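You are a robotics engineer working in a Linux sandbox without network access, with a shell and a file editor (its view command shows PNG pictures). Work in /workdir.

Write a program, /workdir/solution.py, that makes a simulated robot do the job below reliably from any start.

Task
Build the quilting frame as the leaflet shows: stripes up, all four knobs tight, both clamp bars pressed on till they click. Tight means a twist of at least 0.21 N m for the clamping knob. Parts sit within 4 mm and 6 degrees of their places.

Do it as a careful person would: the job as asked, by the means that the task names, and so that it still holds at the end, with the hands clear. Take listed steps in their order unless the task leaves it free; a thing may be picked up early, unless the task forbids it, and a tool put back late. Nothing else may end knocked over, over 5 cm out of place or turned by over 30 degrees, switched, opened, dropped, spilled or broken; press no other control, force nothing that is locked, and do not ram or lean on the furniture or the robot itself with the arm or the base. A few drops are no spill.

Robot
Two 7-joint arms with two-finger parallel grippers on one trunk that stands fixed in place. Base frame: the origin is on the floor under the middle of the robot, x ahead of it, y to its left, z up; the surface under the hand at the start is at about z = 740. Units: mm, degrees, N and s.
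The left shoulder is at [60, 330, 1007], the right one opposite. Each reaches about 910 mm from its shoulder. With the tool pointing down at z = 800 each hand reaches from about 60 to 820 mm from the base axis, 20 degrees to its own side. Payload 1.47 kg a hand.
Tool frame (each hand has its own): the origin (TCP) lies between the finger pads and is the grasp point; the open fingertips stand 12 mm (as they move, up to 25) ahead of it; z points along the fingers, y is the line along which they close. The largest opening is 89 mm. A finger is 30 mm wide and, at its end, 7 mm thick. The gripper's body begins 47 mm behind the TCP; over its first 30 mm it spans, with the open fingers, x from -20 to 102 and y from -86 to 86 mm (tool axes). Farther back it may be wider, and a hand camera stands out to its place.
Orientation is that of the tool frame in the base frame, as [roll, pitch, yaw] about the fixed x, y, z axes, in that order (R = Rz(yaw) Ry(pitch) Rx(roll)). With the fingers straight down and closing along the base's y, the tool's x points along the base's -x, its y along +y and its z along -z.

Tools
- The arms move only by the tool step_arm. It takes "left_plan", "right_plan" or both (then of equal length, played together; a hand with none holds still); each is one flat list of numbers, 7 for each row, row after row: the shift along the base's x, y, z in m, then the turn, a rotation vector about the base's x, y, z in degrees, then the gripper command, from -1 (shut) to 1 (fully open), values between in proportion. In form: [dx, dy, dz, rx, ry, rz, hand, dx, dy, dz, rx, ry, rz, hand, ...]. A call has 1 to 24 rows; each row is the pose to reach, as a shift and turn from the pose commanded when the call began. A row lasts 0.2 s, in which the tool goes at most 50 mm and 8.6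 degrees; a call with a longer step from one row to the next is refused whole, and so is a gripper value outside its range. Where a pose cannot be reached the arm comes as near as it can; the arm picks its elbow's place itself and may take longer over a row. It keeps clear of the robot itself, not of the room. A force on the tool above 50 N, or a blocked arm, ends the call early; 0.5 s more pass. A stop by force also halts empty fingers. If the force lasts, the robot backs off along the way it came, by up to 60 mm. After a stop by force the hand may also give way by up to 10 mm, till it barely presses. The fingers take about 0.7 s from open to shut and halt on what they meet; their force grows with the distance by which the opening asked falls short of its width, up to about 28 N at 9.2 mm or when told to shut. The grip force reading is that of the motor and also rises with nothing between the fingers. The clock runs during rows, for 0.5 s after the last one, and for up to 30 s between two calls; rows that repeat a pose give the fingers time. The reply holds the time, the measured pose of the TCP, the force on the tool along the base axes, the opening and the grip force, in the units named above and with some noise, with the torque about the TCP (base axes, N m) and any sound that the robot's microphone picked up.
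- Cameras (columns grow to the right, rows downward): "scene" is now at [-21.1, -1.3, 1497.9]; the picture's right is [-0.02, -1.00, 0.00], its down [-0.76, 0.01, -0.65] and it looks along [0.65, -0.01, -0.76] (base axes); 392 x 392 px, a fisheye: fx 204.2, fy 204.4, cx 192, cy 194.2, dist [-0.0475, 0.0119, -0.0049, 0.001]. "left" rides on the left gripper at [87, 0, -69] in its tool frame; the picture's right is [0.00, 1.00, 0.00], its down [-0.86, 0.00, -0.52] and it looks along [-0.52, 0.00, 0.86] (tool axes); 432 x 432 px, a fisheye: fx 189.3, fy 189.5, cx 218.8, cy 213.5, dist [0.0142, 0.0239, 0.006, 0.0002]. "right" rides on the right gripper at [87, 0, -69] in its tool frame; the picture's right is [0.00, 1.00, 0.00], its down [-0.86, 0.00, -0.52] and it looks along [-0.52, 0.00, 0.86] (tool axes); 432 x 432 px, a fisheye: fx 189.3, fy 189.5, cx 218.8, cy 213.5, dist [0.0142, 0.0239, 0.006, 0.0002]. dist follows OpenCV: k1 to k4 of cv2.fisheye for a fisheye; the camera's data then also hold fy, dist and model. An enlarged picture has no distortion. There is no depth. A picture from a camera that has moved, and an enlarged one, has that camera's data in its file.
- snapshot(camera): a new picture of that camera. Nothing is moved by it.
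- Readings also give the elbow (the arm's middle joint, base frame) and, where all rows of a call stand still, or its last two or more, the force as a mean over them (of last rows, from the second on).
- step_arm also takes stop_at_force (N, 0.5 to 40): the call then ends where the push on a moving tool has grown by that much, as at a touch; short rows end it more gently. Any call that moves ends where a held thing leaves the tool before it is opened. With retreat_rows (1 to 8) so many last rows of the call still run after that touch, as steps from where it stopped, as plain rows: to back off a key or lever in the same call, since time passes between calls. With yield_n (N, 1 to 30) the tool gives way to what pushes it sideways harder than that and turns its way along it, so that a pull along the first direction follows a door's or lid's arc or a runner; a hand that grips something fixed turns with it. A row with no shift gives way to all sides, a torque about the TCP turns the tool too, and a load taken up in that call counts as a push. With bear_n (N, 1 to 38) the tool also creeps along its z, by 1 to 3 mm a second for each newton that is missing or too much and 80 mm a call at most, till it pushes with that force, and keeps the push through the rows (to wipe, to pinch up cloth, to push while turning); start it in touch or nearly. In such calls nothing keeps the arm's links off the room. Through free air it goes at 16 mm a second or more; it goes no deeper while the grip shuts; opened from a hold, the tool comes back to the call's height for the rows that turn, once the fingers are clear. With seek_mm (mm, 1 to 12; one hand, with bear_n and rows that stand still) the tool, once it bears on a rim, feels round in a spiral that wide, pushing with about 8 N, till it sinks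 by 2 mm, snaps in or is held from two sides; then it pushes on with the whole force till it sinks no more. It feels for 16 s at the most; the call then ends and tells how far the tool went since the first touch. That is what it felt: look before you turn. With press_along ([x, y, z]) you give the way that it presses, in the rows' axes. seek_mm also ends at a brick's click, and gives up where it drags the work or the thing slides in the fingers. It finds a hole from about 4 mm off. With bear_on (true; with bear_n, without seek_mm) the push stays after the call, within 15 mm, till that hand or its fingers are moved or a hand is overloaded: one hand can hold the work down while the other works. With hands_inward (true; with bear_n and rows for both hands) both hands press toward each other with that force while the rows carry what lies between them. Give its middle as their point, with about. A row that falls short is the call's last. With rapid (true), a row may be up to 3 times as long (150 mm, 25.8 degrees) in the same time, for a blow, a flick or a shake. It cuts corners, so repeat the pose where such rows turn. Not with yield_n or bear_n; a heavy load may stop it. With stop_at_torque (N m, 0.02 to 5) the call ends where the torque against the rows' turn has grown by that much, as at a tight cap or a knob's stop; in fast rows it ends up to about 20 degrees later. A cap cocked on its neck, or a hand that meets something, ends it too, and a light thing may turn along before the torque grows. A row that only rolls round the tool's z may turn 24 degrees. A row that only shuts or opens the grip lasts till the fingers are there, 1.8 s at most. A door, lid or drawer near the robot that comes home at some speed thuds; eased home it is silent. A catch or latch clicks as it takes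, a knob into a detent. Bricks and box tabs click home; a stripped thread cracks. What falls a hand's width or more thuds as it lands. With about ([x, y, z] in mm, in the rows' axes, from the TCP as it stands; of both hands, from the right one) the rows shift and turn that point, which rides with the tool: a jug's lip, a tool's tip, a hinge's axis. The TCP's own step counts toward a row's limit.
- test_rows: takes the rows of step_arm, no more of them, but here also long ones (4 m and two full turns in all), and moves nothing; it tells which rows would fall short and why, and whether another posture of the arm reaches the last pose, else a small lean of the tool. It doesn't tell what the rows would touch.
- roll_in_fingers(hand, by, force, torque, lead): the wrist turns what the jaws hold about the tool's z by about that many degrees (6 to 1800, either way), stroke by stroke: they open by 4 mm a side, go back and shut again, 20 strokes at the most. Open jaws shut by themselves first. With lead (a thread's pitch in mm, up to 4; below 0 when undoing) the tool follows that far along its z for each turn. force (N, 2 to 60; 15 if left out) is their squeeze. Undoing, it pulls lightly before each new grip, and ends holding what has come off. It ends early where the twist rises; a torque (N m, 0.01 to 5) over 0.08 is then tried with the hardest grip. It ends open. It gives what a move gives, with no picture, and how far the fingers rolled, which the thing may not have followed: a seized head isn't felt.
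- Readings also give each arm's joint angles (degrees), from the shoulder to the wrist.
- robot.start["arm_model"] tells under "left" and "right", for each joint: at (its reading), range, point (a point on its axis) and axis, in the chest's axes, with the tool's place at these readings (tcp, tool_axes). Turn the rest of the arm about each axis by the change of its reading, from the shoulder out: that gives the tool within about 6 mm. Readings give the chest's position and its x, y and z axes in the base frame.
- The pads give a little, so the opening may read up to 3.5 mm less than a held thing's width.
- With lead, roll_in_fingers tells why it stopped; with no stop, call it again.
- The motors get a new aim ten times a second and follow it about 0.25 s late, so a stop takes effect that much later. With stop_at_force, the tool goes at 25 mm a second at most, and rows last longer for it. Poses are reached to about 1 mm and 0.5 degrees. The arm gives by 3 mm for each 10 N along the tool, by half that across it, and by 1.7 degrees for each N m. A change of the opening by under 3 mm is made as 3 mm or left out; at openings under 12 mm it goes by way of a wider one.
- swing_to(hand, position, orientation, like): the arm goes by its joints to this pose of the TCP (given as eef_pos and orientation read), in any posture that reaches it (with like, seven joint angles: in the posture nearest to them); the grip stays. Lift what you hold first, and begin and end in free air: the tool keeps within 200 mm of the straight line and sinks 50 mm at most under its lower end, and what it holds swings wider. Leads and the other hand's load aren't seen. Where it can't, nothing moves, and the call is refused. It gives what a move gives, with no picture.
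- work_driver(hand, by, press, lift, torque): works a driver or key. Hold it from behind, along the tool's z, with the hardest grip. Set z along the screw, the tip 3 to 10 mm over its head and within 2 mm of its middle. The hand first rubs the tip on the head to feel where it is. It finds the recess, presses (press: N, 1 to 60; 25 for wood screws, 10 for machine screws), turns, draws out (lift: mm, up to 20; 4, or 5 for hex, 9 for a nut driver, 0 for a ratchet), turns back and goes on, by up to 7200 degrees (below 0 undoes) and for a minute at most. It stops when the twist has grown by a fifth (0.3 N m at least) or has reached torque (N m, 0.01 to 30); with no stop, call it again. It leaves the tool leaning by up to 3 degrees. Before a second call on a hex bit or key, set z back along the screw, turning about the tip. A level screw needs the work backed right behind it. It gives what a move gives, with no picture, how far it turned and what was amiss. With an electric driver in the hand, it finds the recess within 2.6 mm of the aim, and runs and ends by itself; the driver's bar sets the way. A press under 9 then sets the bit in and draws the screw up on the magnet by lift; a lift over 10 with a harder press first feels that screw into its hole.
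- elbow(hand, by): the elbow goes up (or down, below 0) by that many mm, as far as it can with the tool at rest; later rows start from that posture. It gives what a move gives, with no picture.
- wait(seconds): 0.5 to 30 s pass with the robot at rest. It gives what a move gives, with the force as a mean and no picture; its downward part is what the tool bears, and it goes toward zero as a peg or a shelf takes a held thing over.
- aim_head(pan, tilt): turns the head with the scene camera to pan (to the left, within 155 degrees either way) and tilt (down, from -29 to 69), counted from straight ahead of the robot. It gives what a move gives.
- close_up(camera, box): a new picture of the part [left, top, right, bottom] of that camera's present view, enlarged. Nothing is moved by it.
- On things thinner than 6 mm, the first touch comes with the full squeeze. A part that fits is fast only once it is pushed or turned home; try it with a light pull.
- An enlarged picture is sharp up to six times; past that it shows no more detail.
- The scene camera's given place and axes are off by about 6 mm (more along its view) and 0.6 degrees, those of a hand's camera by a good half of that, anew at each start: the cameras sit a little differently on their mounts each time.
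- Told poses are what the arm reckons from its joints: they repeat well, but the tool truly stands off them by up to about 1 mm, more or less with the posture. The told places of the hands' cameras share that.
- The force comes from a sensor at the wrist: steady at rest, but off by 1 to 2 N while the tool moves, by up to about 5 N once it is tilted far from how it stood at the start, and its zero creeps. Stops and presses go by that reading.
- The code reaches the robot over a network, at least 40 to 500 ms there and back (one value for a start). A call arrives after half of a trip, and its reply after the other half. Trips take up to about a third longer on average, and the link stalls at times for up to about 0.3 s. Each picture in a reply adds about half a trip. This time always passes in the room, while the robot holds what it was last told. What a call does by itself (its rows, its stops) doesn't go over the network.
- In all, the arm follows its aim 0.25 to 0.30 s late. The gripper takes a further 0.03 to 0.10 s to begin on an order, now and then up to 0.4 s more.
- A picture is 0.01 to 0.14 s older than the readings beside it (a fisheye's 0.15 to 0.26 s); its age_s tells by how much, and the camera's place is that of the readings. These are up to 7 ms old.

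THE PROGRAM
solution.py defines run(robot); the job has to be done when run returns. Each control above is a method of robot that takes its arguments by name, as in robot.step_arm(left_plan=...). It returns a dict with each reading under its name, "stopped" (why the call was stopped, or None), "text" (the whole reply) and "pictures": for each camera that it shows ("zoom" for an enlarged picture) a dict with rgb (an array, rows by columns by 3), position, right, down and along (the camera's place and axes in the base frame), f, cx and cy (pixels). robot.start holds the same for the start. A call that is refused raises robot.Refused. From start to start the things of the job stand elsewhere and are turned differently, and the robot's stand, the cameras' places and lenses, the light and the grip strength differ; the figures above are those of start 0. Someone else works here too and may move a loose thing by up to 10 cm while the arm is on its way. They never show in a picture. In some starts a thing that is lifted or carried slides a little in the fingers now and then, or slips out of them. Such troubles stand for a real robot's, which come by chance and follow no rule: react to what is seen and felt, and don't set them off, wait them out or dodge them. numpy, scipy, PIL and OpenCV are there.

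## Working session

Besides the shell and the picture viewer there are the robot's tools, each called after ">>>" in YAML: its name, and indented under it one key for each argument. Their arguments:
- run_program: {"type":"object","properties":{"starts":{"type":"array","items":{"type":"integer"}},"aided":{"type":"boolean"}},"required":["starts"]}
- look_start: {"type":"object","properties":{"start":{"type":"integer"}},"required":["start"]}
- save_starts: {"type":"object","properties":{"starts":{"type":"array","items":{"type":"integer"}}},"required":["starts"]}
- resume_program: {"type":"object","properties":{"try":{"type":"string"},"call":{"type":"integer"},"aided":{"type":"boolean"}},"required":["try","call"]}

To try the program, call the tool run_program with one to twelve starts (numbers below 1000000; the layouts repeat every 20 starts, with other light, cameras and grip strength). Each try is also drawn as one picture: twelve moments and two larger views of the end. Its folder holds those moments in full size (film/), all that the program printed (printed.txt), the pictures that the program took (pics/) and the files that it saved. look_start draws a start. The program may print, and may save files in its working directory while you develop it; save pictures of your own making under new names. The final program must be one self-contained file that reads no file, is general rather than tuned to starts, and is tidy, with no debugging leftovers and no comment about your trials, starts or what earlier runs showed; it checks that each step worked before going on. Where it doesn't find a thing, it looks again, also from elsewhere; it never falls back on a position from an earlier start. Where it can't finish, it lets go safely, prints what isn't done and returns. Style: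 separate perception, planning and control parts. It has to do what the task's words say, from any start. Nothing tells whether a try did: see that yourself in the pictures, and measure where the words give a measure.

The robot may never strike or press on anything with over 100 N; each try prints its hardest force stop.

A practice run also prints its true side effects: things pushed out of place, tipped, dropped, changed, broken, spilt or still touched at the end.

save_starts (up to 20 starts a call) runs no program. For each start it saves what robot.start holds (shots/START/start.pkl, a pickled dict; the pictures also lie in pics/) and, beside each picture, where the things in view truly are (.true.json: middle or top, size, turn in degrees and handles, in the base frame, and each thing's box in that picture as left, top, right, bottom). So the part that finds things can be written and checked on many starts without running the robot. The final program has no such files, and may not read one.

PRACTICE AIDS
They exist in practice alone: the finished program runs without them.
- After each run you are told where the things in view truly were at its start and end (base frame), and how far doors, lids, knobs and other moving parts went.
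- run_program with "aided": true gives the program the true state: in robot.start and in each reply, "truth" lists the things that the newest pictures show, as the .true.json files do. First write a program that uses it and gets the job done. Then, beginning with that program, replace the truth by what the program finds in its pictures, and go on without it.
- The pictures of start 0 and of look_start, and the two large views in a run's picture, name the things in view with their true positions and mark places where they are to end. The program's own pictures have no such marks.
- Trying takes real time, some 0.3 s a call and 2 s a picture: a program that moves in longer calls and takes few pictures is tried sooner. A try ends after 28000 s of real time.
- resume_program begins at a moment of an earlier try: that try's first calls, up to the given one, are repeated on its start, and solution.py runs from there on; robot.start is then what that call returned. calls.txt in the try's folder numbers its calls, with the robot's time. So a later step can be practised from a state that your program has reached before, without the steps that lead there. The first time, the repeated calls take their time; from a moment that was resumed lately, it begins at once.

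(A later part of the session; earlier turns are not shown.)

>>> run_program:
  starts: [0,3,5,7,8,9]
  aided: true

```text
start 0: the program ran to its end; ended at 42 s after 53 calls; force stops 0; side effects: none; picture: runs/014_start0/film.png
truly, at the start (base frame, mm): frame base middle [473.0, -178.0, 759.0], turned -90.0 degrees; frame leg middle [533.0, 12.0, 802.0], turned -90.0 degrees; frame leg middle [533.0, -368.0, 802.0], turned -90.0 degrees; frame leg middle [458.0, 12.0, 802.0], turned -90.0 degrees; frame leg middle [458.0, -368.0, 802.0], turned -90.0 degrees; short rail middle [512.0, 65.0, 754.0], turned -177.0 degrees; striped long rail middle [428.0, 132.0, 754.0], turned 0.0 degrees; short rail middle [482.0, -416.0, 754.0], turned -1.0 degrees; striped long rail middle [428.0, -488.0, 754.0], turned 0.0 degrees; clamping knob middle [308.0, 67.0, 756.0], turned 63.0 degrees; clamping knob middle [316.0, -164.0, 756.0], turned 20.0 degrees; clamping knob middle [292.0, -227.0, 756.0], turned -34.0 degrees; clamping knob middle [254.0, -299.0, 755.0], turned -85.0 degrees; clamp bar middle [546.0, 209.0, 759.0], turned 16.0 degrees; clamp bar middle [540.0, -563.0, 760.0], turned -173.0 degrees; bar rest middle [448.0, 197.0, 755.0], turned -90.0 degrees
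truly, at the end (base frame, mm): frame base middle [473.0, -178.0, 759.0], turned -90.0 degrees; frame leg middle [533.0, 12.0, 802.0], turned -90.0 degrees; frame leg middle [533.0, -368.0, 802.0], turned -90.0 degrees; frame leg middle [458.0, 12.0, 802.0], turned -90.0 degrees; frame leg middle [458.0, -368.0, 802.0], turned -90.0 degrees; short rail middle [512.0, 65.0, 754.0], turned -177.0 degrees; striped long rail middle [428.0, 132.0, 754.0], turned 0.0 degrees; short rail middle [482.0, -416.0, 754.0], turned -1.0 degrees; striped long rail middle [428.0, -488.0, 754.0], turned 0.0 degrees; clamping knob middle [308.0, 67.0, 756.0], turned 63.0 degrees; clamping knob middle [316.0, -164.0, 756.0], turned 20.0 degrees; clamping knob middle [292.0, -227.0, 756.0], turned -34.0 degrees; clamping knob middle [254.0, -299.0, 755.0], turned -85.0 degrees; clamp bar middle [546.0, 209.0, 759.0], turned 16.0 degrees; clamp bar middle [540.0, -563.0, 760.0], turned -173.0 degrees; red project board middle [428.0, -178.0, 744.0], turned -90.0 degrees
#4 Setback: a pose is out of reach.
#8 Setback: a pose is out of reach.
#12 Setback: a pose is out of reach.
#16 Setback: a pose is out of reach.
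#20 Setback: a pose is out of reach.
#24 Setback: a pose is out of reach.
#28 Setback: a pose is out of reach.
#32 Setback: a pose is out of reach.
#36 Setback: a pose is out of reach.
#40 Setback: a pose is out of reach.
#44 Setback: a pose is out of reach.
#48 Setback: a pose is out of reach.
#53 The right arm is not parked: a pose is out of reach.
#53 Not done: 4 x leg, 2 x short rail, 2 x long rail, 4 x knob, 2 x clamp bar

start 3: the program ran to its end; ended at 46 s after 52 calls; force stops 0; side effects: none; picture: runs/014_start3/film.png
truly, at the start (base frame, mm): frame base middle [570.0, 14.0, 759.0], turned -88.0 degrees; frame leg middle [624.0, 206.0, 802.0], turned -88.0 degrees; frame leg middle [635.0, -174.0, 802.0], turned -88.0 degrees; frame leg middle [549.0, 204.0, 802.0], turned -88.0 degrees; frame leg middle [560.0, -176.0, 802.0], turned -88.0 degrees; short rail middle [558.0, 264.0, 754.0], turned 2.0 degrees; striped long rail middle [516.0, 323.0, 754.0], turned 2.0 degrees; short rail middle [572.0, -236.0, 754.0], turned 2.0 degrees; striped long rail middle [533.0, -297.0, 754.0], turned 2.0 degrees; clamping knob middle [391.0, 216.0, 756.0], turned -127.0 degrees; clamping knob middle [384.0, 6.0, 756.0], turned -78.0 degrees; clamping knob middle [406.0, 115.0, 756.0], turned -6.0 degrees; clamping knob middle [389.0, 60.0, 756.0], turned 71.0 degrees; clamp bar middle [560.0, 419.0, 756.0], turned -139.0 degrees; clamp bar middle [484.0, -418.0, 750.0], turned 176.0 degrees; bar rest middle [534.0, 388.0, 755.0], turned -88.0 degrees
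truly, at the end (base frame, mm): frame base middle [570.0, 14.0, 759.0], turned -88.0 degrees; frame leg middle [624.0, 206.0, 802.0], turned -88.0 degrees; frame leg middle [635.0, -174.0, 802.0], turned -88.0 degrees; frame leg middle [549.0, 204.0, 802.0], turned -88.0 degrees; frame leg middle [560.0, -176.0, 802.0], turned -88.0 degrees; short rail middle [558.0, 264.0, 754.0], turned 2.0 degrees; striped long rail middle [516.0, 323.0, 754.0], turned 2.0 degrees; short rail middle [572.0, -236.0, 754.0], turned 2.0 degrees; striped long rail middle [533.0, -297.0, 754.0], turned 2.0 degrees; clamping knob middle [391.0, 216.0, 756.0], turned -127.0 degrees; clamping knob middle [384.0, 6.0, 756.0], turned -78.0 degrees; clamping knob middle [406.0, 115.0, 756.0], turned -6.0 degrees; clamping knob middle [389.0, 60.0, 756.0], turned 71.0 degrees; clamp bar middle [560.0, 419.0, 756.0], turned -139.0 degrees; clamp bar middle [484.0, -418.0, 750.0], turned 176.0 degrees; bar rest middle [534.0, 388.0, 755.0], turned -88.0 degrees
#4 Setback: a pose is out of reach.
#8 Setback: a pose is out of reach.
#12 Setback: a pose is out of reach.
#16 Setback: a pose is out of reach.
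#20 Setback: a pose is out of reach.
#24 Setback: a pose is out of reach.
#28 Setback: a pose is out of reach.
#32 Setback: a pose is out of reach.
#36 Setback: a pose is out of reach.
#40 Setback: a pose is out of reach.
#44 Setback: a pose is out of reach.
#48 Setback: a pose is out of reach.
#50 The left arm is not parked: a pose is out of reach.
#52 The right arm is not parked: a pose is out of reach.
#52 Not done: 4 x leg, 2 x short rail, 2 x long rail, 4 x knob, 2 x clamp bar

start 5: the program ran to its end; ended at 43 s after 52 calls; force stops 0; side effects: none; picture: runs/014_start5/film.png
truly, at the start (base frame, mm): frame base middle [518.0, -37.0, 759.0], turned -89.0 degrees; frame leg middle [576.0, 153.0, 802.0], turned -89.0 degrees; frame leg middle [580.0, -227.0, 802.0], turned -89.0 degrees; frame leg middle [501.0, 152.0, 802.0], turned -89.0 degrees; frame leg middle [505.0, -228.0, 802.0], turned -89.0 degrees; short rail middle [566.0, 221.0, 754.0], turned 175.0 degrees; striped long rail middle [470.0, 272.0, 754.0], turned 1.0 degrees; short rail middle [516.0, -287.0, 754.0], turned 1.0 degrees; striped long rail middle [542.0, -336.0, 754.0], turned -177.0 degrees; clamping knob middle [307.0, -117.0, 753.0], turned -69.0 degrees; clamping knob middle [376.0, -47.0, 756.0], turned 151.0 degrees; clamping knob middle [322.0, -51.0, 756.0], turned -90.0 degrees; clamping knob middle [334.0, -229.0, 756.0], turned -169.0 degrees; clamp bar middle [489.0, 370.0, 756.0], turned 161.0 degrees; clamp bar middle [501.0, -458.0, 751.0], turned 177.0 degrees; bar rest middle [489.0, 337.0, 755.0], turned -89.0 degrees
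truly, at the end (base frame, mm): frame base middle [518.0, -37.0, 759.0], turned -89.0 degrees; frame leg middle [576.0, 153.0, 802.0], turned -89.0 degrees; frame leg middle [580.0, -227.0, 802.0], turned -89.0 degrees; frame leg middle [501.0, 152.0, 802.0], turned -89.0 degrees; frame leg middle [505.0, -228.0, 802.0], turned -89.0 degrees; short rail middle [566.0, 221.0, 754.0], turned 175.0 degrees; striped long rail middle [470.0, 272.0, 754.0], turned 1.0 degrees; short rail middle [516.0, -287.0, 754.0], turned 1.0 degrees; striped long rail middle [542.0, -336.0, 754.0], turned -177.0 degrees; clamping knob middle [307.0, -117.0, 753.0], turned -69.0 degrees; clamping knob middle [376.0, -47.0, 756.0], turned 151.0 degrees; clamping knob middle [322.0, -51.0, 756.0], turned -90.0 degrees; clamping knob middle [334.0, -229.0, 756.0], turned -169.0 degrees; clamp bar middle [489.0, 370.0, 756.0], turned 161.0 degrees; clamp bar middle [501.0, -458.0, 751.0], turned 177.0 degrees; bar rest middle [489.0, 337.0, 755.0], turned -89.0 degrees
#4 Setback: a pose is out of reach.
#8 Setback: a pose is out of reach.
#12 Setback: a pose is out of reach.
#16 Setback: a pose is out of reach.
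#20 Setback: a pose is out of reach.
#24 Setback: a pose is out of reach.
#28 Setback: a pose is out of reach.
#32 Setback: a pose is out of reach.
#36 Setback: a pose is out of reach.
#40 Setback: a pose is out of reach.
#44 Setback: a pose is out of reach.
#48 Setback: a pose is out of reach.
#50 The left arm is not parked: a pose is out of reach.
#52 The right arm is not parked: a pose is out of reach.
#52 Not done: 4 x leg, 2 x short rail, 2 x long rail, 4 x knob, 2 x clamp bar

start 7: the program ran to its end; ended at 46 s after 53 calls; force stops 0; side effects: none; picture: runs/014_start7/film.png
truly, at the start (base frame, mm): frame base middle [573.0, -28.0, 759.0], turned -90.0 degrees; frame leg middle [633.0, 162.0, 802.0], turned -90.0 degrees; frame leg middle [633.0, -218.0, 802.0], turned -90.0 degrees; frame leg middle [558.0, 162.0, 802.0], turned -90.0 degrees; frame leg middle [558.0, -218.0, 802.0], turned -90.0 degrees; short rail middle [424.0, 206.0, 754.0], turned -2.0 degrees; striped long rail middle [528.0, 282.0, 754.0], turned 0.0 degrees; short rail middle [568.0, -278.0, 754.0], turned 0.0 degrees; striped long rail middle [672.0, -329.0, 754.0], turned 176.0 degrees; clamping knob middle [599.0, 216.0, 756.0], turned 133.0 degrees; clamping knob middle [380.0, -192.0, 756.0], turned 34.0 degrees; clamping knob middle [399.0, 7.0, 756.0], turned -19.0 degrees; clamping knob middle [507.0, -209.0, 756.0], turned -17.0 degrees; clamp bar middle [476.0, 397.0, 757.0], turned 51.0 degrees; clamp bar middle [518.0, -458.0, 754.0], turned 27.0 degrees; bar rest middle [548.0, 347.0, 755.0], turned -90.0 degrees
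truly, at the end (base frame, mm): frame base middle [573.0, -28.0, 759.0], turned -90.0 degrees; frame leg middle [633.0, 162.0, 802.0], turned -90.0 degrees; frame leg middle [633.0, -218.0, 802.0], turned -90.0 degrees; frame leg middle [558.0, 162.0, 802.0], turned -90.0 degrees; frame leg middle [558.0, -218.0, 802.0], turned -90.0 degrees; short rail middle [424.0, 206.0, 754.0], turned -2.0 degrees; striped long rail middle [528.0, 282.0, 754.0], turned 0.0 degrees; short rail middle [568.0, -278.0, 754.0], turned 0.0 degrees; striped long rail middle [672.0, -329.0, 754.0], turned 176.0 degrees; clamping knob middle [599.0, 216.0, 756.0], turned 133.0 degrees; clamping knob middle [380.0, -192.0, 756.0], turned 34.0 degrees; clamping knob middle [399.0, 7.0, 756.0], turned -19.0 degrees; clamping knob middle [507.0, -209.0, 756.0], turned -17.0 degrees; clamp bar middle [476.0, 397.0, 757.0], turned 51.0 degrees; clamp bar middle [518.0, -458.0, 754.0], turned 27.0 degrees; red project board middle [528.0, -28.0, 744.0], turned -90.0 degrees
#4 Setback: a pose is out of reach.
#8 Setback: a pose is out of reach.
#12 Setback: a pose is out of reach.
#16 Setback: a pose is out of reach.
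#20 Setback: a pose is out of reach.
#24 Setback: a pose is out of reach.
#28 Setback: a pose is out of reach.
#32 Setback: a pose is out of reach.
#36 Setback: a pose is out of reach.
#40 Setback: a pose is out of reach.
#44 Setback: a pose is out of reach.
#48 Setback: a pose is out of reach.
#53 The right arm is not parked: a pose is out of reach.
#53 Not done: 4 x leg, 2 x short rail, 2 x long rail, 4 x knob, 2 x clamp bar

start 8: the program ran to its end; ended at 41 s after 52 calls; force stops 0; side effects: none; picture: runs/014_start8/film.png
truly, at the start (base frame, mm): frame base middle [527.0, -23.0, 759.0], turned -90.0 degrees; frame leg middle [586.0, 168.0, 802.0], turned -90.0 degrees; frame leg middle [588.0, -212.0, 802.0], turned -90.0 degrees; frame leg middle [511.0, 167.0, 802.0], turned -90.0 degrees; frame leg middle [513.0, -213.0, 802.0], turned -90.0 degrees; short rail middle [521.0, 227.0, 754.0], turned 0.0 degrees; striped long rail middle [481.0, 287.0, 754.0], turned 0.0 degrees; short rail middle [524.0, -273.0, 754.0], turned 0.0 degrees; striped long rail middle [484.0, -333.0, 754.0], turned 0.0 degrees; clamping knob middle [332.0, -249.0, 756.0], turned -26.0 degrees; clamping knob middle [376.0, -120.0, 756.0], turned -34.0 degrees; clamping knob middle [385.0, 89.0, 756.0], turned -130.0 degrees; clamping knob middle [418.0, -202.0, 756.0], turned -79.0 degrees; clamp bar middle [561.0, 392.0, 754.0], turned 156.0 degrees; clamp bar middle [456.0, -470.0, 750.0], turned 165.0 degrees; bar rest middle [501.0, 352.0, 755.0], turned -90.0 degrees
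truly, at the end (base frame, mm): frame base middle [527.0, -23.0, 759.0], turned -90.0 degrees; frame leg middle [586.0, 168.0, 802.0], turned -90.0 degrees; frame leg middle [588.0, -212.0, 802.0], turned -90.0 degrees; frame leg middle [511.0, 167.0, 802.0], turned -90.0 degrees; frame leg middle [513.0, -213.0, 802.0], turned -90.0 degrees; short rail middle [521.0, 227.0, 754.0], turned 0.0 degrees; striped long rail middle [481.0, 287.0, 754.0], turned 0.0 degrees; short rail middle [524.0, -273.0, 754.0], turned 0.0 degrees; striped long rail middle [484.0, -333.0, 754.0], turned 0.0 degrees; clamping knob middle [332.0, -249.0, 756.0], turned -26.0 degrees; clamping knob middle [376.0, -120.0, 756.0], turned -34.0 degrees; clamping knob middle [385.0, 89.0, 756.0], turned -130.0 degrees; clamping knob middle [418.0, -202.0, 756.0], turned -79.0 degrees; clamp bar middle [561.0, 392.0, 754.0], turned 156.0 degrees; clamp bar middle [456.0, -470.0, 750.0], turned 165.0 degrees; bar rest middle [501.0, 352.0, 755.0], turned -90.0 degrees
#4 Setback: a pose is out of reach.
#8 Setback: a pose is out of reach.
#12 Setback: a pose is out of reach.
#16 Setback: a pose is out of reach.
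#20 Setback: a pose is out of reach.
#24 Setback: a pose is out of reach.
#28 Setback: a pose is out of reach.
#32 Setback: a pose is out of reach.
#36 Setback: a pose is out of reach.
#40 Setback: a pose is out of reach.
#44 Setback: a pose is out of reach.
#48 Setback: a pose is out of reach.
#50 The left arm is not parked: a pose is out of reach.
#52 The right arm is not parked: a pose is out of reach.
#52 Not done: 4 x leg, 2 x short rail, 2 x long rail, 4 x knob, 2 x clamp bar

start 9: the program ran to its end; ended at 24 s after 52 calls; force stops 0; side effects: none; picture: runs/014_start9/film.png
truly, at the start (base frame, mm): frame base middle [516.0, -103.0, 759.0], turned -92.0 degrees; frame leg middle [581.0, 86.0, 802.0], turned -92.0 degrees; frame leg middle [571.0, -294.0, 802.0], turned -92.0 degrees; frame leg middle [506.0, 88.0, 802.0], turned -92.0 degrees; frame leg middle [496.0, -292.0, 802.0], turned -92.0 degrees; short rail middle [518.0, 147.0, 754.0], turned -2.0 degrees; striped long rail middle [480.0, 208.0, 754.0], turned -2.0 degrees; short rail middle [505.0, -352.0, 754.0], turned -2.0 degrees; striped long rail middle [463.0, -411.0, 754.0], turned -2.0 degrees; clamping knob middle [325.0, -6.0, 756.0], turned 43.0 degrees; clamping knob middle [330.0, 90.0, 756.0], turned -14.0 degrees; clamping knob middle [414.0, -304.0, 756.0], turned 133.0 degrees; clamping knob middle [324.0, -207.0, 756.0], turned 31.0 degrees; clamp bar middle [537.0, 327.0, 750.0], turned 16.0 degrees; clamp bar middle [459.0, -543.0, 748.0], turned -164.0 degrees; red project board middle [471.0, -102.0, 744.0], turned -92.0 degrees
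truly, at the end (base frame, mm): frame base middle [516.0, -103.0, 759.0], turned -92.0 degrees; frame leg middle [581.0, 86.0, 802.0], turned -92.0 degrees; frame leg middle [571.0, -294.0, 802.0], turned -92.0 degrees; frame leg middle [506.0, 88.0, 802.0], turned -92.0 degrees; frame leg middle [496.0, -292.0, 802.0], turned -92.0 degrees; short rail middle [518.0, 147.0, 754.0], turned -2.0 degrees; striped long rail middle [480.0, 208.0, 754.0], turned -2.0 degrees; short rail middle [505.0, -352.0, 754.0], turned -2.0 degrees; striped long rail middle [463.0, -411.0, 754.0], turned -2.0 degrees; clamping knob middle [325.0, -6.0, 756.0], turned 43.0 degrees; clamping knob middle [330.0, 90.0, 756.0], turned -14.0 degrees; clamping knob middle [414.0, -304.0, 756.0], turned 133.0 degrees; clamping knob middle [324.0, -207.0, 756.0], turned 31.0 degrees; clamp bar middle [537.0, 327.0, 750.0], turned 16.0 degrees; clamp bar middle [459.0, -543.0, 748.0], turned -164.0 degrees; red project board middle [471.0, -102.0, 744.0], turned -92.0 degrees
#4 Setback: a pose is out of reach.
#8 Setback: a pose is out of reach.
#12 Setback: a pose is out of reach.
#16 Setback: a pose is out of reach.
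#20 Setback: a pose is out of reach.
#24 Setback: a pose is out of reach.
#28 Setback: a pose is out of reach.
#32 Setback: a pose is out of reach.
#36 Setback: a pose is out of reach.
#40 Setback: a pose is out of reach.
#44 Setback: a pose is out of reach.
#48 Setback: a pose is out of reach.
#50 The left arm is not parked: a pose is out of reach.
#52 The right arm is not parked: a pose is out of reach.
#52 Not done: 4 x leg, 2 x short rail, 2 x long rail, 4 x knob, 2 x clamp bar
```

```bash
cd /workdir && ls . src dev runs | head -120 && cat mk.sh && cat runs/014_start0/trace.txt | head -40
```

```text
.:
__pycache__
dev
m0.png
m1.png
mk.sh
pics
runs
shots
solution.py
src
start0
truths.py

dev:
cal.pkl
cal.py
col.py
e1.py
e2.py
e3.py
e4.py
e5.py
e6.py
e7.py
e8.py
e9.py
env.py
g0.py
geo.py
hook.py
lib.py
mont.py
only_legs.py
t1.py
t_cal.py
t_dim.py
t_dim2.py
t_dim3.py
t_hand.py
t_pin.py
t_plan.py
t_search.py
t_survey.py
util.py
x0.py

runs:
002_start0
003_start0
004_start0
005_start0
006_start0
007_start0
008_start0
009_start0
010_start3
010_start8
011_start20
011_start25
011_start26
011_start27
011_start29
011_start33
011_start34
011_start35
011_start36
011_start37
011_start38
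011_start39
012_start0
013_start0
013_start3
014_start0
014_start3
014_start5
014_start7
014_start8
014_start9

src:
a_geometry.py
b_perception.py
c_planning.py
d_control.py
#!/bin/bash
cd /workdir; cat src/a_geometry.py src/b_perception.py src/c_planning.py src/d_control.py "$@" > solution.py; python3 -m py_compile solution.py && wc -l solution.py
#2 t0 search base 0.93@[ 463.8 -179.8  758.9] 
#3 t0     test: right hand would fall short: row 19, 20, 21, 22, 23, 24 (row 19: the arm would meet the robot's body; short by 5.0 mm and 136.0 degrees; another posture of the arm reaches the last pose)
#4 t0     test: right hand would fall short: row 12, 13, 14, 15, 16, 17, 18, 19, 20, 21 (row 12: the arm would meet the robot's body; short by 23.0 mm and 8.0 degrees; another posture of the arm reaches the last pose)
#4 t0 >>> Setback: a pose is out of reach.
#6 t0 search base 0.93@[ 463.7 -179.9  758.9] 
#7 t0     test: right hand would fall short: row 19, 20, 21, 22, 23, 24 (row 19: the arm would meet the robot's body; short by 5.0 mm and 136.0 degrees; another posture of the arm reaches the last pose)
#8 t0     test: right hand would fall short: row 12, 13, 14, 15, 16, 17, 18, 19, 20, 21 (row 12: the arm would meet the robot's body; short by 23.0 mm and 8.0 degrees; another posture of the arm reaches the last pose)
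#8 t0 >>> Setback: a pose is out of reach.
#10 t0 search base 0.94@[ 463.7 -179.8  758.8] 
#11 t0     test: right hand would fall short: row 19, 20, 21, 22, 23, 24 (row 19: the arm would meet the robot's body; short by 5.0 mm and 136.0 degrees; another posture of the arm reaches the last pose)
#12 t0     test: right hand would fall short: row 12, 13, 14, 15, 16, 17, 18, 19, 20, 21 (row 12: the arm would meet the robot's body; short by 23.0 mm and 8.0 degrees; another posture of the arm reaches the last pose)
#12 t0 >>> Setback: a pose is out of reach.
#14 t0 search base 0.93@[ 463.7 -179.9  759. ] 
#15 t0     test: right hand would fall short: row 19, 20, 21, 22, 23, 24 (row 19: the arm would meet the robot's body; short by 5.0 mm and 136.0 degrees; another posture of the arm reaches the last pose)
#16 t0     test: right hand would fall short: row 12, 13, 14, 15, 16, 17, 18, 19, 20, 21 (row 12: the arm would meet the robot's body; short by 23.0 mm and 8.0 degrees; another posture of the arm reaches the last pose)
#16 t0 >>> Setback: a pose is out of reach.
#18 t0 search base 0.93@[ 463.7 -179.8  759. ] 
#19 t0     test: right hand would fall short: row 19, 20, 21, 22, 23, 24 (row 19: the arm would meet the robot's body; short by 5.0 mm and 136.0 degrees; another posture of the arm reaches the last pose)
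#20 t0     test: right hand would fall short: row 12, 13, 14, 15, 16, 17, 18, 19, 20, 21 (row 12: the arm would meet the robot's body; short by 23.0 mm and 8.0 degrees; another posture of the arm reaches the last pose)
#20 t0 >>> Setback: a pose is out of reach.
#22 t0 search base 0.94@[ 463.7 -179.9  758.8] 
#23 t0     test: right hand would fall short: row 19, 20, 21, 22, 23, 24 (row 19: the arm would meet the robot's body; short by 5.0 mm and 136.0 degrees; another posture of the arm reaches the last pose)
#24 t0     test: right hand would fall short: row 12, 13, 14, 15, 16, 17, 18, 19, 20, 21 (row 12: the arm would meet the robot's body; short by 23.0 mm and 8.0 degrees; another posture of the arm reaches the last pose)
#24 t0 >>> Setback: a pose is out of reach.
#26 t0 search base 0.93@[ 463.7 -179.8  758.9] 
#27 t0     test: right hand would fall short: row 19, 20, 21, 22, 23, 24 (row 19: the arm would meet the robot's body; short by 5.0 mm and 136.0 degrees; another posture of the arm reaches the last pose)
#28 t0     test: right hand would fall short: row 12, 13, 14, 15, 16, 17, 18, 19, 20, 21 (row 12: the arm would meet the robot's body; short by 23.0 mm and 8.0 degrees; another posture of the arm reaches the last pose)
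#28 t0 >>> Setback: a pose is out of reach.
#30 t0 search base 0.93@[ 463.7 -179.9  758.8] 
#31 t0     test: right hand would fall short: row 19, 20, 21, 22, 23, 24 (row 19: the arm would meet the robot's body; short by 5.0 mm and 136.0 degrees; another posture of the arm reaches the last pose)
#32 t0     test: right hand would fall short: row 12, 13, 14, 15, 16, 17, 18, 19, 20, 21 (row 12: the arm would meet the robot's body; short by 23.0 mm and 8.0 degrees; another posture of the arm reaches the last pose)
#32 t0 >>> Setback: a pose is out of reach.
#34 t0 search base 0.93@[ 463.7 -179.8  759. ] 
#35 t0     test: right hand would fall short: row 19, 20, 21, 22, 23, 24 (row 19: the arm would meet the robot's body; short by 5.0 mm and 136.0 degrees; another posture of the arm reaches the last pose)
#36 t0     test: right hand would fall short: row 12, 13, 14, 15, 16, 17, 18, 19, 20, 21 (row 12: the arm would meet the robot's body; short by 23.0 mm and 8.0 degrees; another posture of the arm reaches the last pose)
#36 t0 >>> Setback: a pose is out of reach.
#38 t0 search base 0.93@[ 463.7 -179.8  758.9] 
#39 t0     test: right hand would fall short: row 19, 20, 21, 22, 23, 24 (row 19: the arm would meet the robot's body; short by 5.0 mm and 136.0 degrees; another posture of the arm reaches the last pose)
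#40 t0     test: right hand would fall short: row 12, 13, 14, 15, 16, 17, 18, 19, 20, 21 (row 12: the arm would meet the robot's body; short by 23.0 mm and 8.0 degrees; another posture of the arm reaches the last pose)
#40 t0 >>> Setback: a pose is out of reach.
```

```bash
cd /workdir && cat src/a_geometry.py
```

```text
"""Builds the quilting frame: four legs, two short rails, two long rails, four knobs, two clamp bars.

Lengths are in mm and angles in degrees. A pose is a 4 x 4 matrix, in the robot's base frame unless
its name says otherwise. The file has four parts: models, perception, planning and control.
"""
import itertools
from collections import Counter
from dataclasses import dataclass
from functools import lru_cache

import cv2
import numpy as np
from scipy.optimize import least_squares
from scipy.spatial import KDTree
from scipy.spatial.transform import Rotation

# ======================================================================================
# Models: geometry, the parts, the hand
# ======================================================================================

X, Y, Z = np.eye(3)
inverse = np.linalg.inv


def length(v):
    return np.linalg.norm(v, axis=-1)


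def unit(v):
    return np.asarray(v, float) / np.maximum(length(v), 1e-12)[..., None]


def wrap(angle):
    return (angle + 180.0) % 360.0 - 180.0


def angle_between(a, b):
    return float(np.degrees(np.arccos(np.clip(unit(a) @ unit(b), -1, 1))))


def heading(v):
    return float(np.degrees(np.arctan2(v[1], v[0])))


def motion(step):
    """The pose (or poses) for a shift and a rotation vector, six numbers each."""
    step = np.asarray(step, float)
    result = np.zeros(step.shape[:-1] + (4, 4))
    result[..., :3, :3] = Rotation.from_rotvec(step[..., 3:], degrees=True).as_matrix()
    result[..., :3, 3] = step[..., :3]
    result[..., 3, 3] = 1
    return result


def step_of(pose):
    """The shift and the rotation vector of a pose."""
    return np.r_[pose[:3, 3], Rotation.from_matrix(pose[:3, :3]).as_rotvec(degrees=True)]


def shift(x, y, z):
    return motion([x, y, z, 0, 0, 0])


def turn(axis, angle):
    return motion(np.r_[0, 0, 0, unit(axis) * angle])


def placed(pose, position):
    """The same orientation at another position."""
    result = np.array(pose)
    result[..., :3, 3] = position
    return result


def turn_onto(a, b):
    """The smallest rotation that brings direction a onto direction b."""
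    axis = np.cross(a, b)
    if length(axis) < 1e-9:
        axis = np.cross(a, X if abs(unit(a)[0]) < 0.9 else Y)
    return turn(axis, angle_between(a, b))


def carry(pose, points):
    return np.asarray(points, float) @ pose[:3, :3].T + pose[:3, 3]


def tilt(pose):
    return angle_between(pose[:3, 2], Z)


PAINTS = WOOD, BROWN, MAROON, PURPLE, TEAL, STRIPES, GREY, DARK = range(8)


@dataclass
class Shape:
    """A union of convex solids, with samples along its edges and on its faces."""
    edges: np.ndarray   # point, tangent, the normals of the two faces that meet there, and the way to
    #                     the middle of the edge's rounding
    skin: np.ndarray    # point and normal
    paint: np.ndarray   # the paint at each skin sample
    solids: list        # each as planes: outward normal and offset

    def __add__(self, other):
        return Shape(np.concatenate([self.edges, other.edges]), np.concatenate([self.skin, other.skin]),
                     np.concatenate([self.paint, other.paint]), self.solids + other.solids)

    def at(self, pose):
        edges, skin = self.edges @ pose[:3, :3].T, self.skin @ pose[:3, :3].T
        edges[:, 0] += pose[:3, 3]
        skin[:, 0] += pose[:3, 3]
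        back = inverse(pose)
        return Shape(edges, skin, self.paint, [planes @ back for planes in self.solids])

    @property
    def points(self):
        return np.concatenate([self.edges[:, 0], self.skin[:, 0]])


NOTHING = Shape(np.zeros((0, 5, 3)), np.zeros((0, 2, 3)), np.zeros(0, int), [])


def union(shapes):
    return sum(shapes, NOTHING)


def along(a, b, spacing):
    """Evenly spread points between a and b."""
    count = max(1, int(round(length(b - a) / spacing)))
    return a + (b - a) * ((np.arange(count) + 0.5) / count)[:, None]


def samples(points, *vectors):
    return np.stack(np.broadcast_arrays(points, *vectors), 1)


def prism(outline, low, high, paint, spacing=4.0, rounding=0.0):
    """A convex counter-clockwise outline drawn out along z; its short edges are sampled more densely."""
    corners = np.c_[outline, np.zeros(len(outline))]
    sides = np.roll(corners, -1, 0) - corners
    normals = unit(np.cross(sides, Z))
    edges, skin = [], []
    for corner, side, normal, before in zip(corners, sides, normals, np.roll(normals, 1, 0)):
        rim = along(corner, corner + side, np.sqrt(length(side) + 2))
        post = along(corner + low * Z, corner + high * Z, np.sqrt(high - low + 2))
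        edges += [samples(rim + low * Z, unit(side), normal, -Z, rounding * (Z - normal)),
                  samples(rim + high * Z, unit(side), normal, Z, -rounding * (Z + normal)),
                  samples(post, Z, normal, before, -rounding * (normal + before) * (normal @ before < 0.5))]
        wall = along(corner, corner + side, 2 * spacing)[:, None] + along(low * Z, high * Z, 2 * spacing)
        skin.append(samples(wall.reshape(-1, 3), normal))
    planes = np.r_[np.c_[normals, -(normals * corners).sum(1)], [[0, 0, 1, -high], [0, 0, -1, low]]]
    near, size = corners.min(0), np.ptp(corners, axis=0)
    cap = (near + along(0 * X, size * X, 1.5 * spacing)[:, None] + along(0 * Y, size * Y, 1.5 * spacing)).reshape(-1, 3)
    cap = cap[depth(planes[:-2], cap) < -1]
    skin = np.concatenate(skin + [samples(cap + low * Z, -Z), samples(cap + high * Z, Z)])
    return Shape(np.concatenate(edges), skin, np.full(len(skin), paint), [planes])


def depth(planes, points):
    """How far each point is outside a convex solid; negative inside."""
    return (points @ planes[:, :3].T + planes[:, 3]).max(-1)


def rectangle(dx, dy, x=0.0, y=0.0):
    return np.array([[-dx, -dy], [dx, -dy], [dx, dy], [-dx, dy]]) / 2 + [x, y]


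def circle(diameter, x=0.0, y=0.0, count=16):
    angles = np.arange(count) * 2 * np.pi / count
    return np.c_[np.cos(angles), np.sin(angles)] * diameter / 2 / np.cos(np.pi / count) + [x, y]


def marked(shape, outline, height, paint, spacing=3.5):
    """The shape with a hole's mouth or a patch of paint on its face at that height."""
    patch = prism(outline, height, height, paint, spacing)
    normal = np.sign(height) * Z
    rim = patch.edges[(patch.edges[:, 3, 2] > 0.5)]
    rim[:, 2:4] = normal
    inside = patch.skin[patch.skin[:, 1] @ normal > 0.5]
    keep = depth(patch.solids[0], shape.skin[:, 0]) > 1
    return Shape(np.concatenate([shape.edges, rim]), np.concatenate([shape.skin[keep], inside]),
                 np.r_[shape.paint[keep], [paint] * len(inside)], shape.solids)


def rail_shape(size, hole):
    shape = prism(rectangle(size, 26), -6, 6, WOOD, 4, 0.3)
    for x, height in itertools.product((-hole, hole), (-6, 6)):
        shape = marked(shape, circle(9.1, x), height, DARK)
    return shape


def long_rail_shape():
    shape = marked(rail_shape(280, 115), rectangle(170, 25.9), 6, STRIPES, 6)
    return marked(marked(shape, circle(8.6, -50), 6, DARK), circle(8.6, 50), 6, DARK)


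def base_shape():
    shape = prism(rectangle(190, 280), -11, 11, BROWN, 10, 0.5)
    for x, y in itertools.product((-72, 72), (-115, 115)):
        shape = marked(shape, rectangle(20.8, 20.8, x, y), 11, DARK, 2.5)
    return shape


def knob_shape():
    head = prism(circle(29.6, count=28), -3.3, 8.5, PURPLE, 3, 0.9)
    boss = prism(circle(19.5, count=24), -8.5, -3.3, PURPLE, 4, 0.9)
    return marked(marked(head + boss, circle(8.5), 8.15, DARK), circle(8.5), -8.15, DARK)


def bar_shape():
    pegs = [prism(circle(4.5, x, count=10), -14, -6, GREY, 3, 0.5) for x in (-50, 50)]
    return prism(rectangle(164.5, 20), -6, 6, TEAL, 3.5, 1.5) + union(pegs)


def leg_shape():
    return prism(rectangle(20, 20), -54, 21, WOOD, 4, 0.9) + prism(circle(7.9), 21, 55, GREY, 4, 0.6)


def rest_shape():
    ribs = [prism(rectangle(10, 40, x), 3, 14, WOOD, 5) for x in (-72, 72)]
    return prism(rectangle(160, 40), 0, 3, WOOD, 5) + union(ribs)


def leaflet_shape():
    return prism(rectangle(297, 420, 148.5), -1, 1, GREY, 10).at(turn(Y, -63))


@dataclass(eq=False)
class Kind:
    """What is known of one kind of thing. Its z axis points up when it is in its place."""
    name: str
    shape: Shape
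    count: int
    symmetry: int                           # it looks the same after so many degrees about its z
    lays: tuple = ((0, 0),)                 # roll and pitch of the ways in which it may lie
    grip_axes: tuple = ()                   # the axes along which the fingers can close on it
    holds: tuple = ((0, 0, 0),)             # points to grip it at, best first
    two_sided: bool = False                 # it is the same upside down


def points_along(*distances):
    return ((0, 0, 0),) + tuple((sign * x, 0, 0) for x in distances for sign in (1, -1))


MAT = Kind("mat", prism(rectangle(310, 820), -8, 0, MAROON, 25), 1, 180)
LEAFLET = Kind("leaflet", leaflet_shape(), 1, 360)
REST = Kind("bar rest", rest_shape(), 2, 180)
BASE = Kind("base", base_shape(), 1, 180)
LEG = Kind("leg", leg_shape(), 4, 90, ((0, 0), (0, 90)), (0, 1), ((0, 0, -8), (0, 0, 4)))
SHORT_RAIL = Kind("short rail", rail_shape(190, 72), 2, 180, ((0, 0), (90, 0)), (1, 2),
                  points_along(20, 40, 60, 80), two_sided=True)
LONG_RAIL = Kind("long rail", long_rail_shape(), 2, 180, ((0, 0), (90, 0), (180, 0)), (1, 2),
                 points_along(25, 50, 75, 100, 120))
KNOB = Kind("knob", knob_shape(), 4, 0, ((0, 0), (0, 45), (0, 90), (0, 135), (0, 180)), (), ((0, 0, 2),))
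BAR = Kind("clamp bar", bar_shape(), 2, 180, ((0, 0), (45, 0), (90, 0), (135, 0), (180, 0)), (1, 2),
           points_along(20, 70))
PARTS = LEG, SHORT_RAIL, LONG_RAIL, KNOB, BAR

TABLE_TOP = 740.0
MAT_TOP = TABLE_TOP + 8
CAMERA = np.array([87.0, 0.0, -69.0])       # the hand camera's place in the tool frame
WIDE_OPEN = 89.0


def fingertip(opening):
    """How far the fingertips stand ahead of the tool point."""
    return float(np.interp(opening, [30, 50, 73, 89], [25, 22.7, 18, 12]))


@lru_cache(maxsize=None)
def hand_shape(opening):
    """Fingers, palm, camera and wrist in the tool frame; the first six solids are the fingers."""
    gap, tip = opening / 2, fingertip(opening)
    knuckle = float(np.interp(opening, [0, 30, 55, 89], [55, 65, 75, 86]))
    outlines = [(rectangle(7, 12, gap + 3.5, tip - 6), 15), (rectangle(11.5, 28, gap + 5.75, tip - 26), 15),
                ([[gap + 2, -60], [knuckle, -80], [knuckle, -47], [gap + 18, tip - 36], [gap + 2, tip - 38]], 16)]
    sideways = turn([1, 1, 1], 120)
    finger = union(prism(np.array(outline, float), -half, half, DARK, 2.5).at(sideways) for outline, half in outlines)
    body = [(rectangle(40, 104), -80, -47), (rectangle(74, 104), -155, -62), (rectangle(30, 70, -45), -125, -78),
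            (rectangle(32, 34, 87), -105, -60), (rectangle(70, 44, 62), -140, -85), (circle(110, count=8), -300, -150)]
    return finger + finger.at(turn(Z, 180)) + union(prism(*solid, DARK, 6.5) for solid in body)


@dataclass(eq=False)
class Thing:
    kind: Kind
    pose: np.ndarray
    score: float = 0.0

    @property
    def shape(self):
        return self.kind.shape.at(self.pose)

    @property
    def position(self):
        return self.pose[:3, 3]
```

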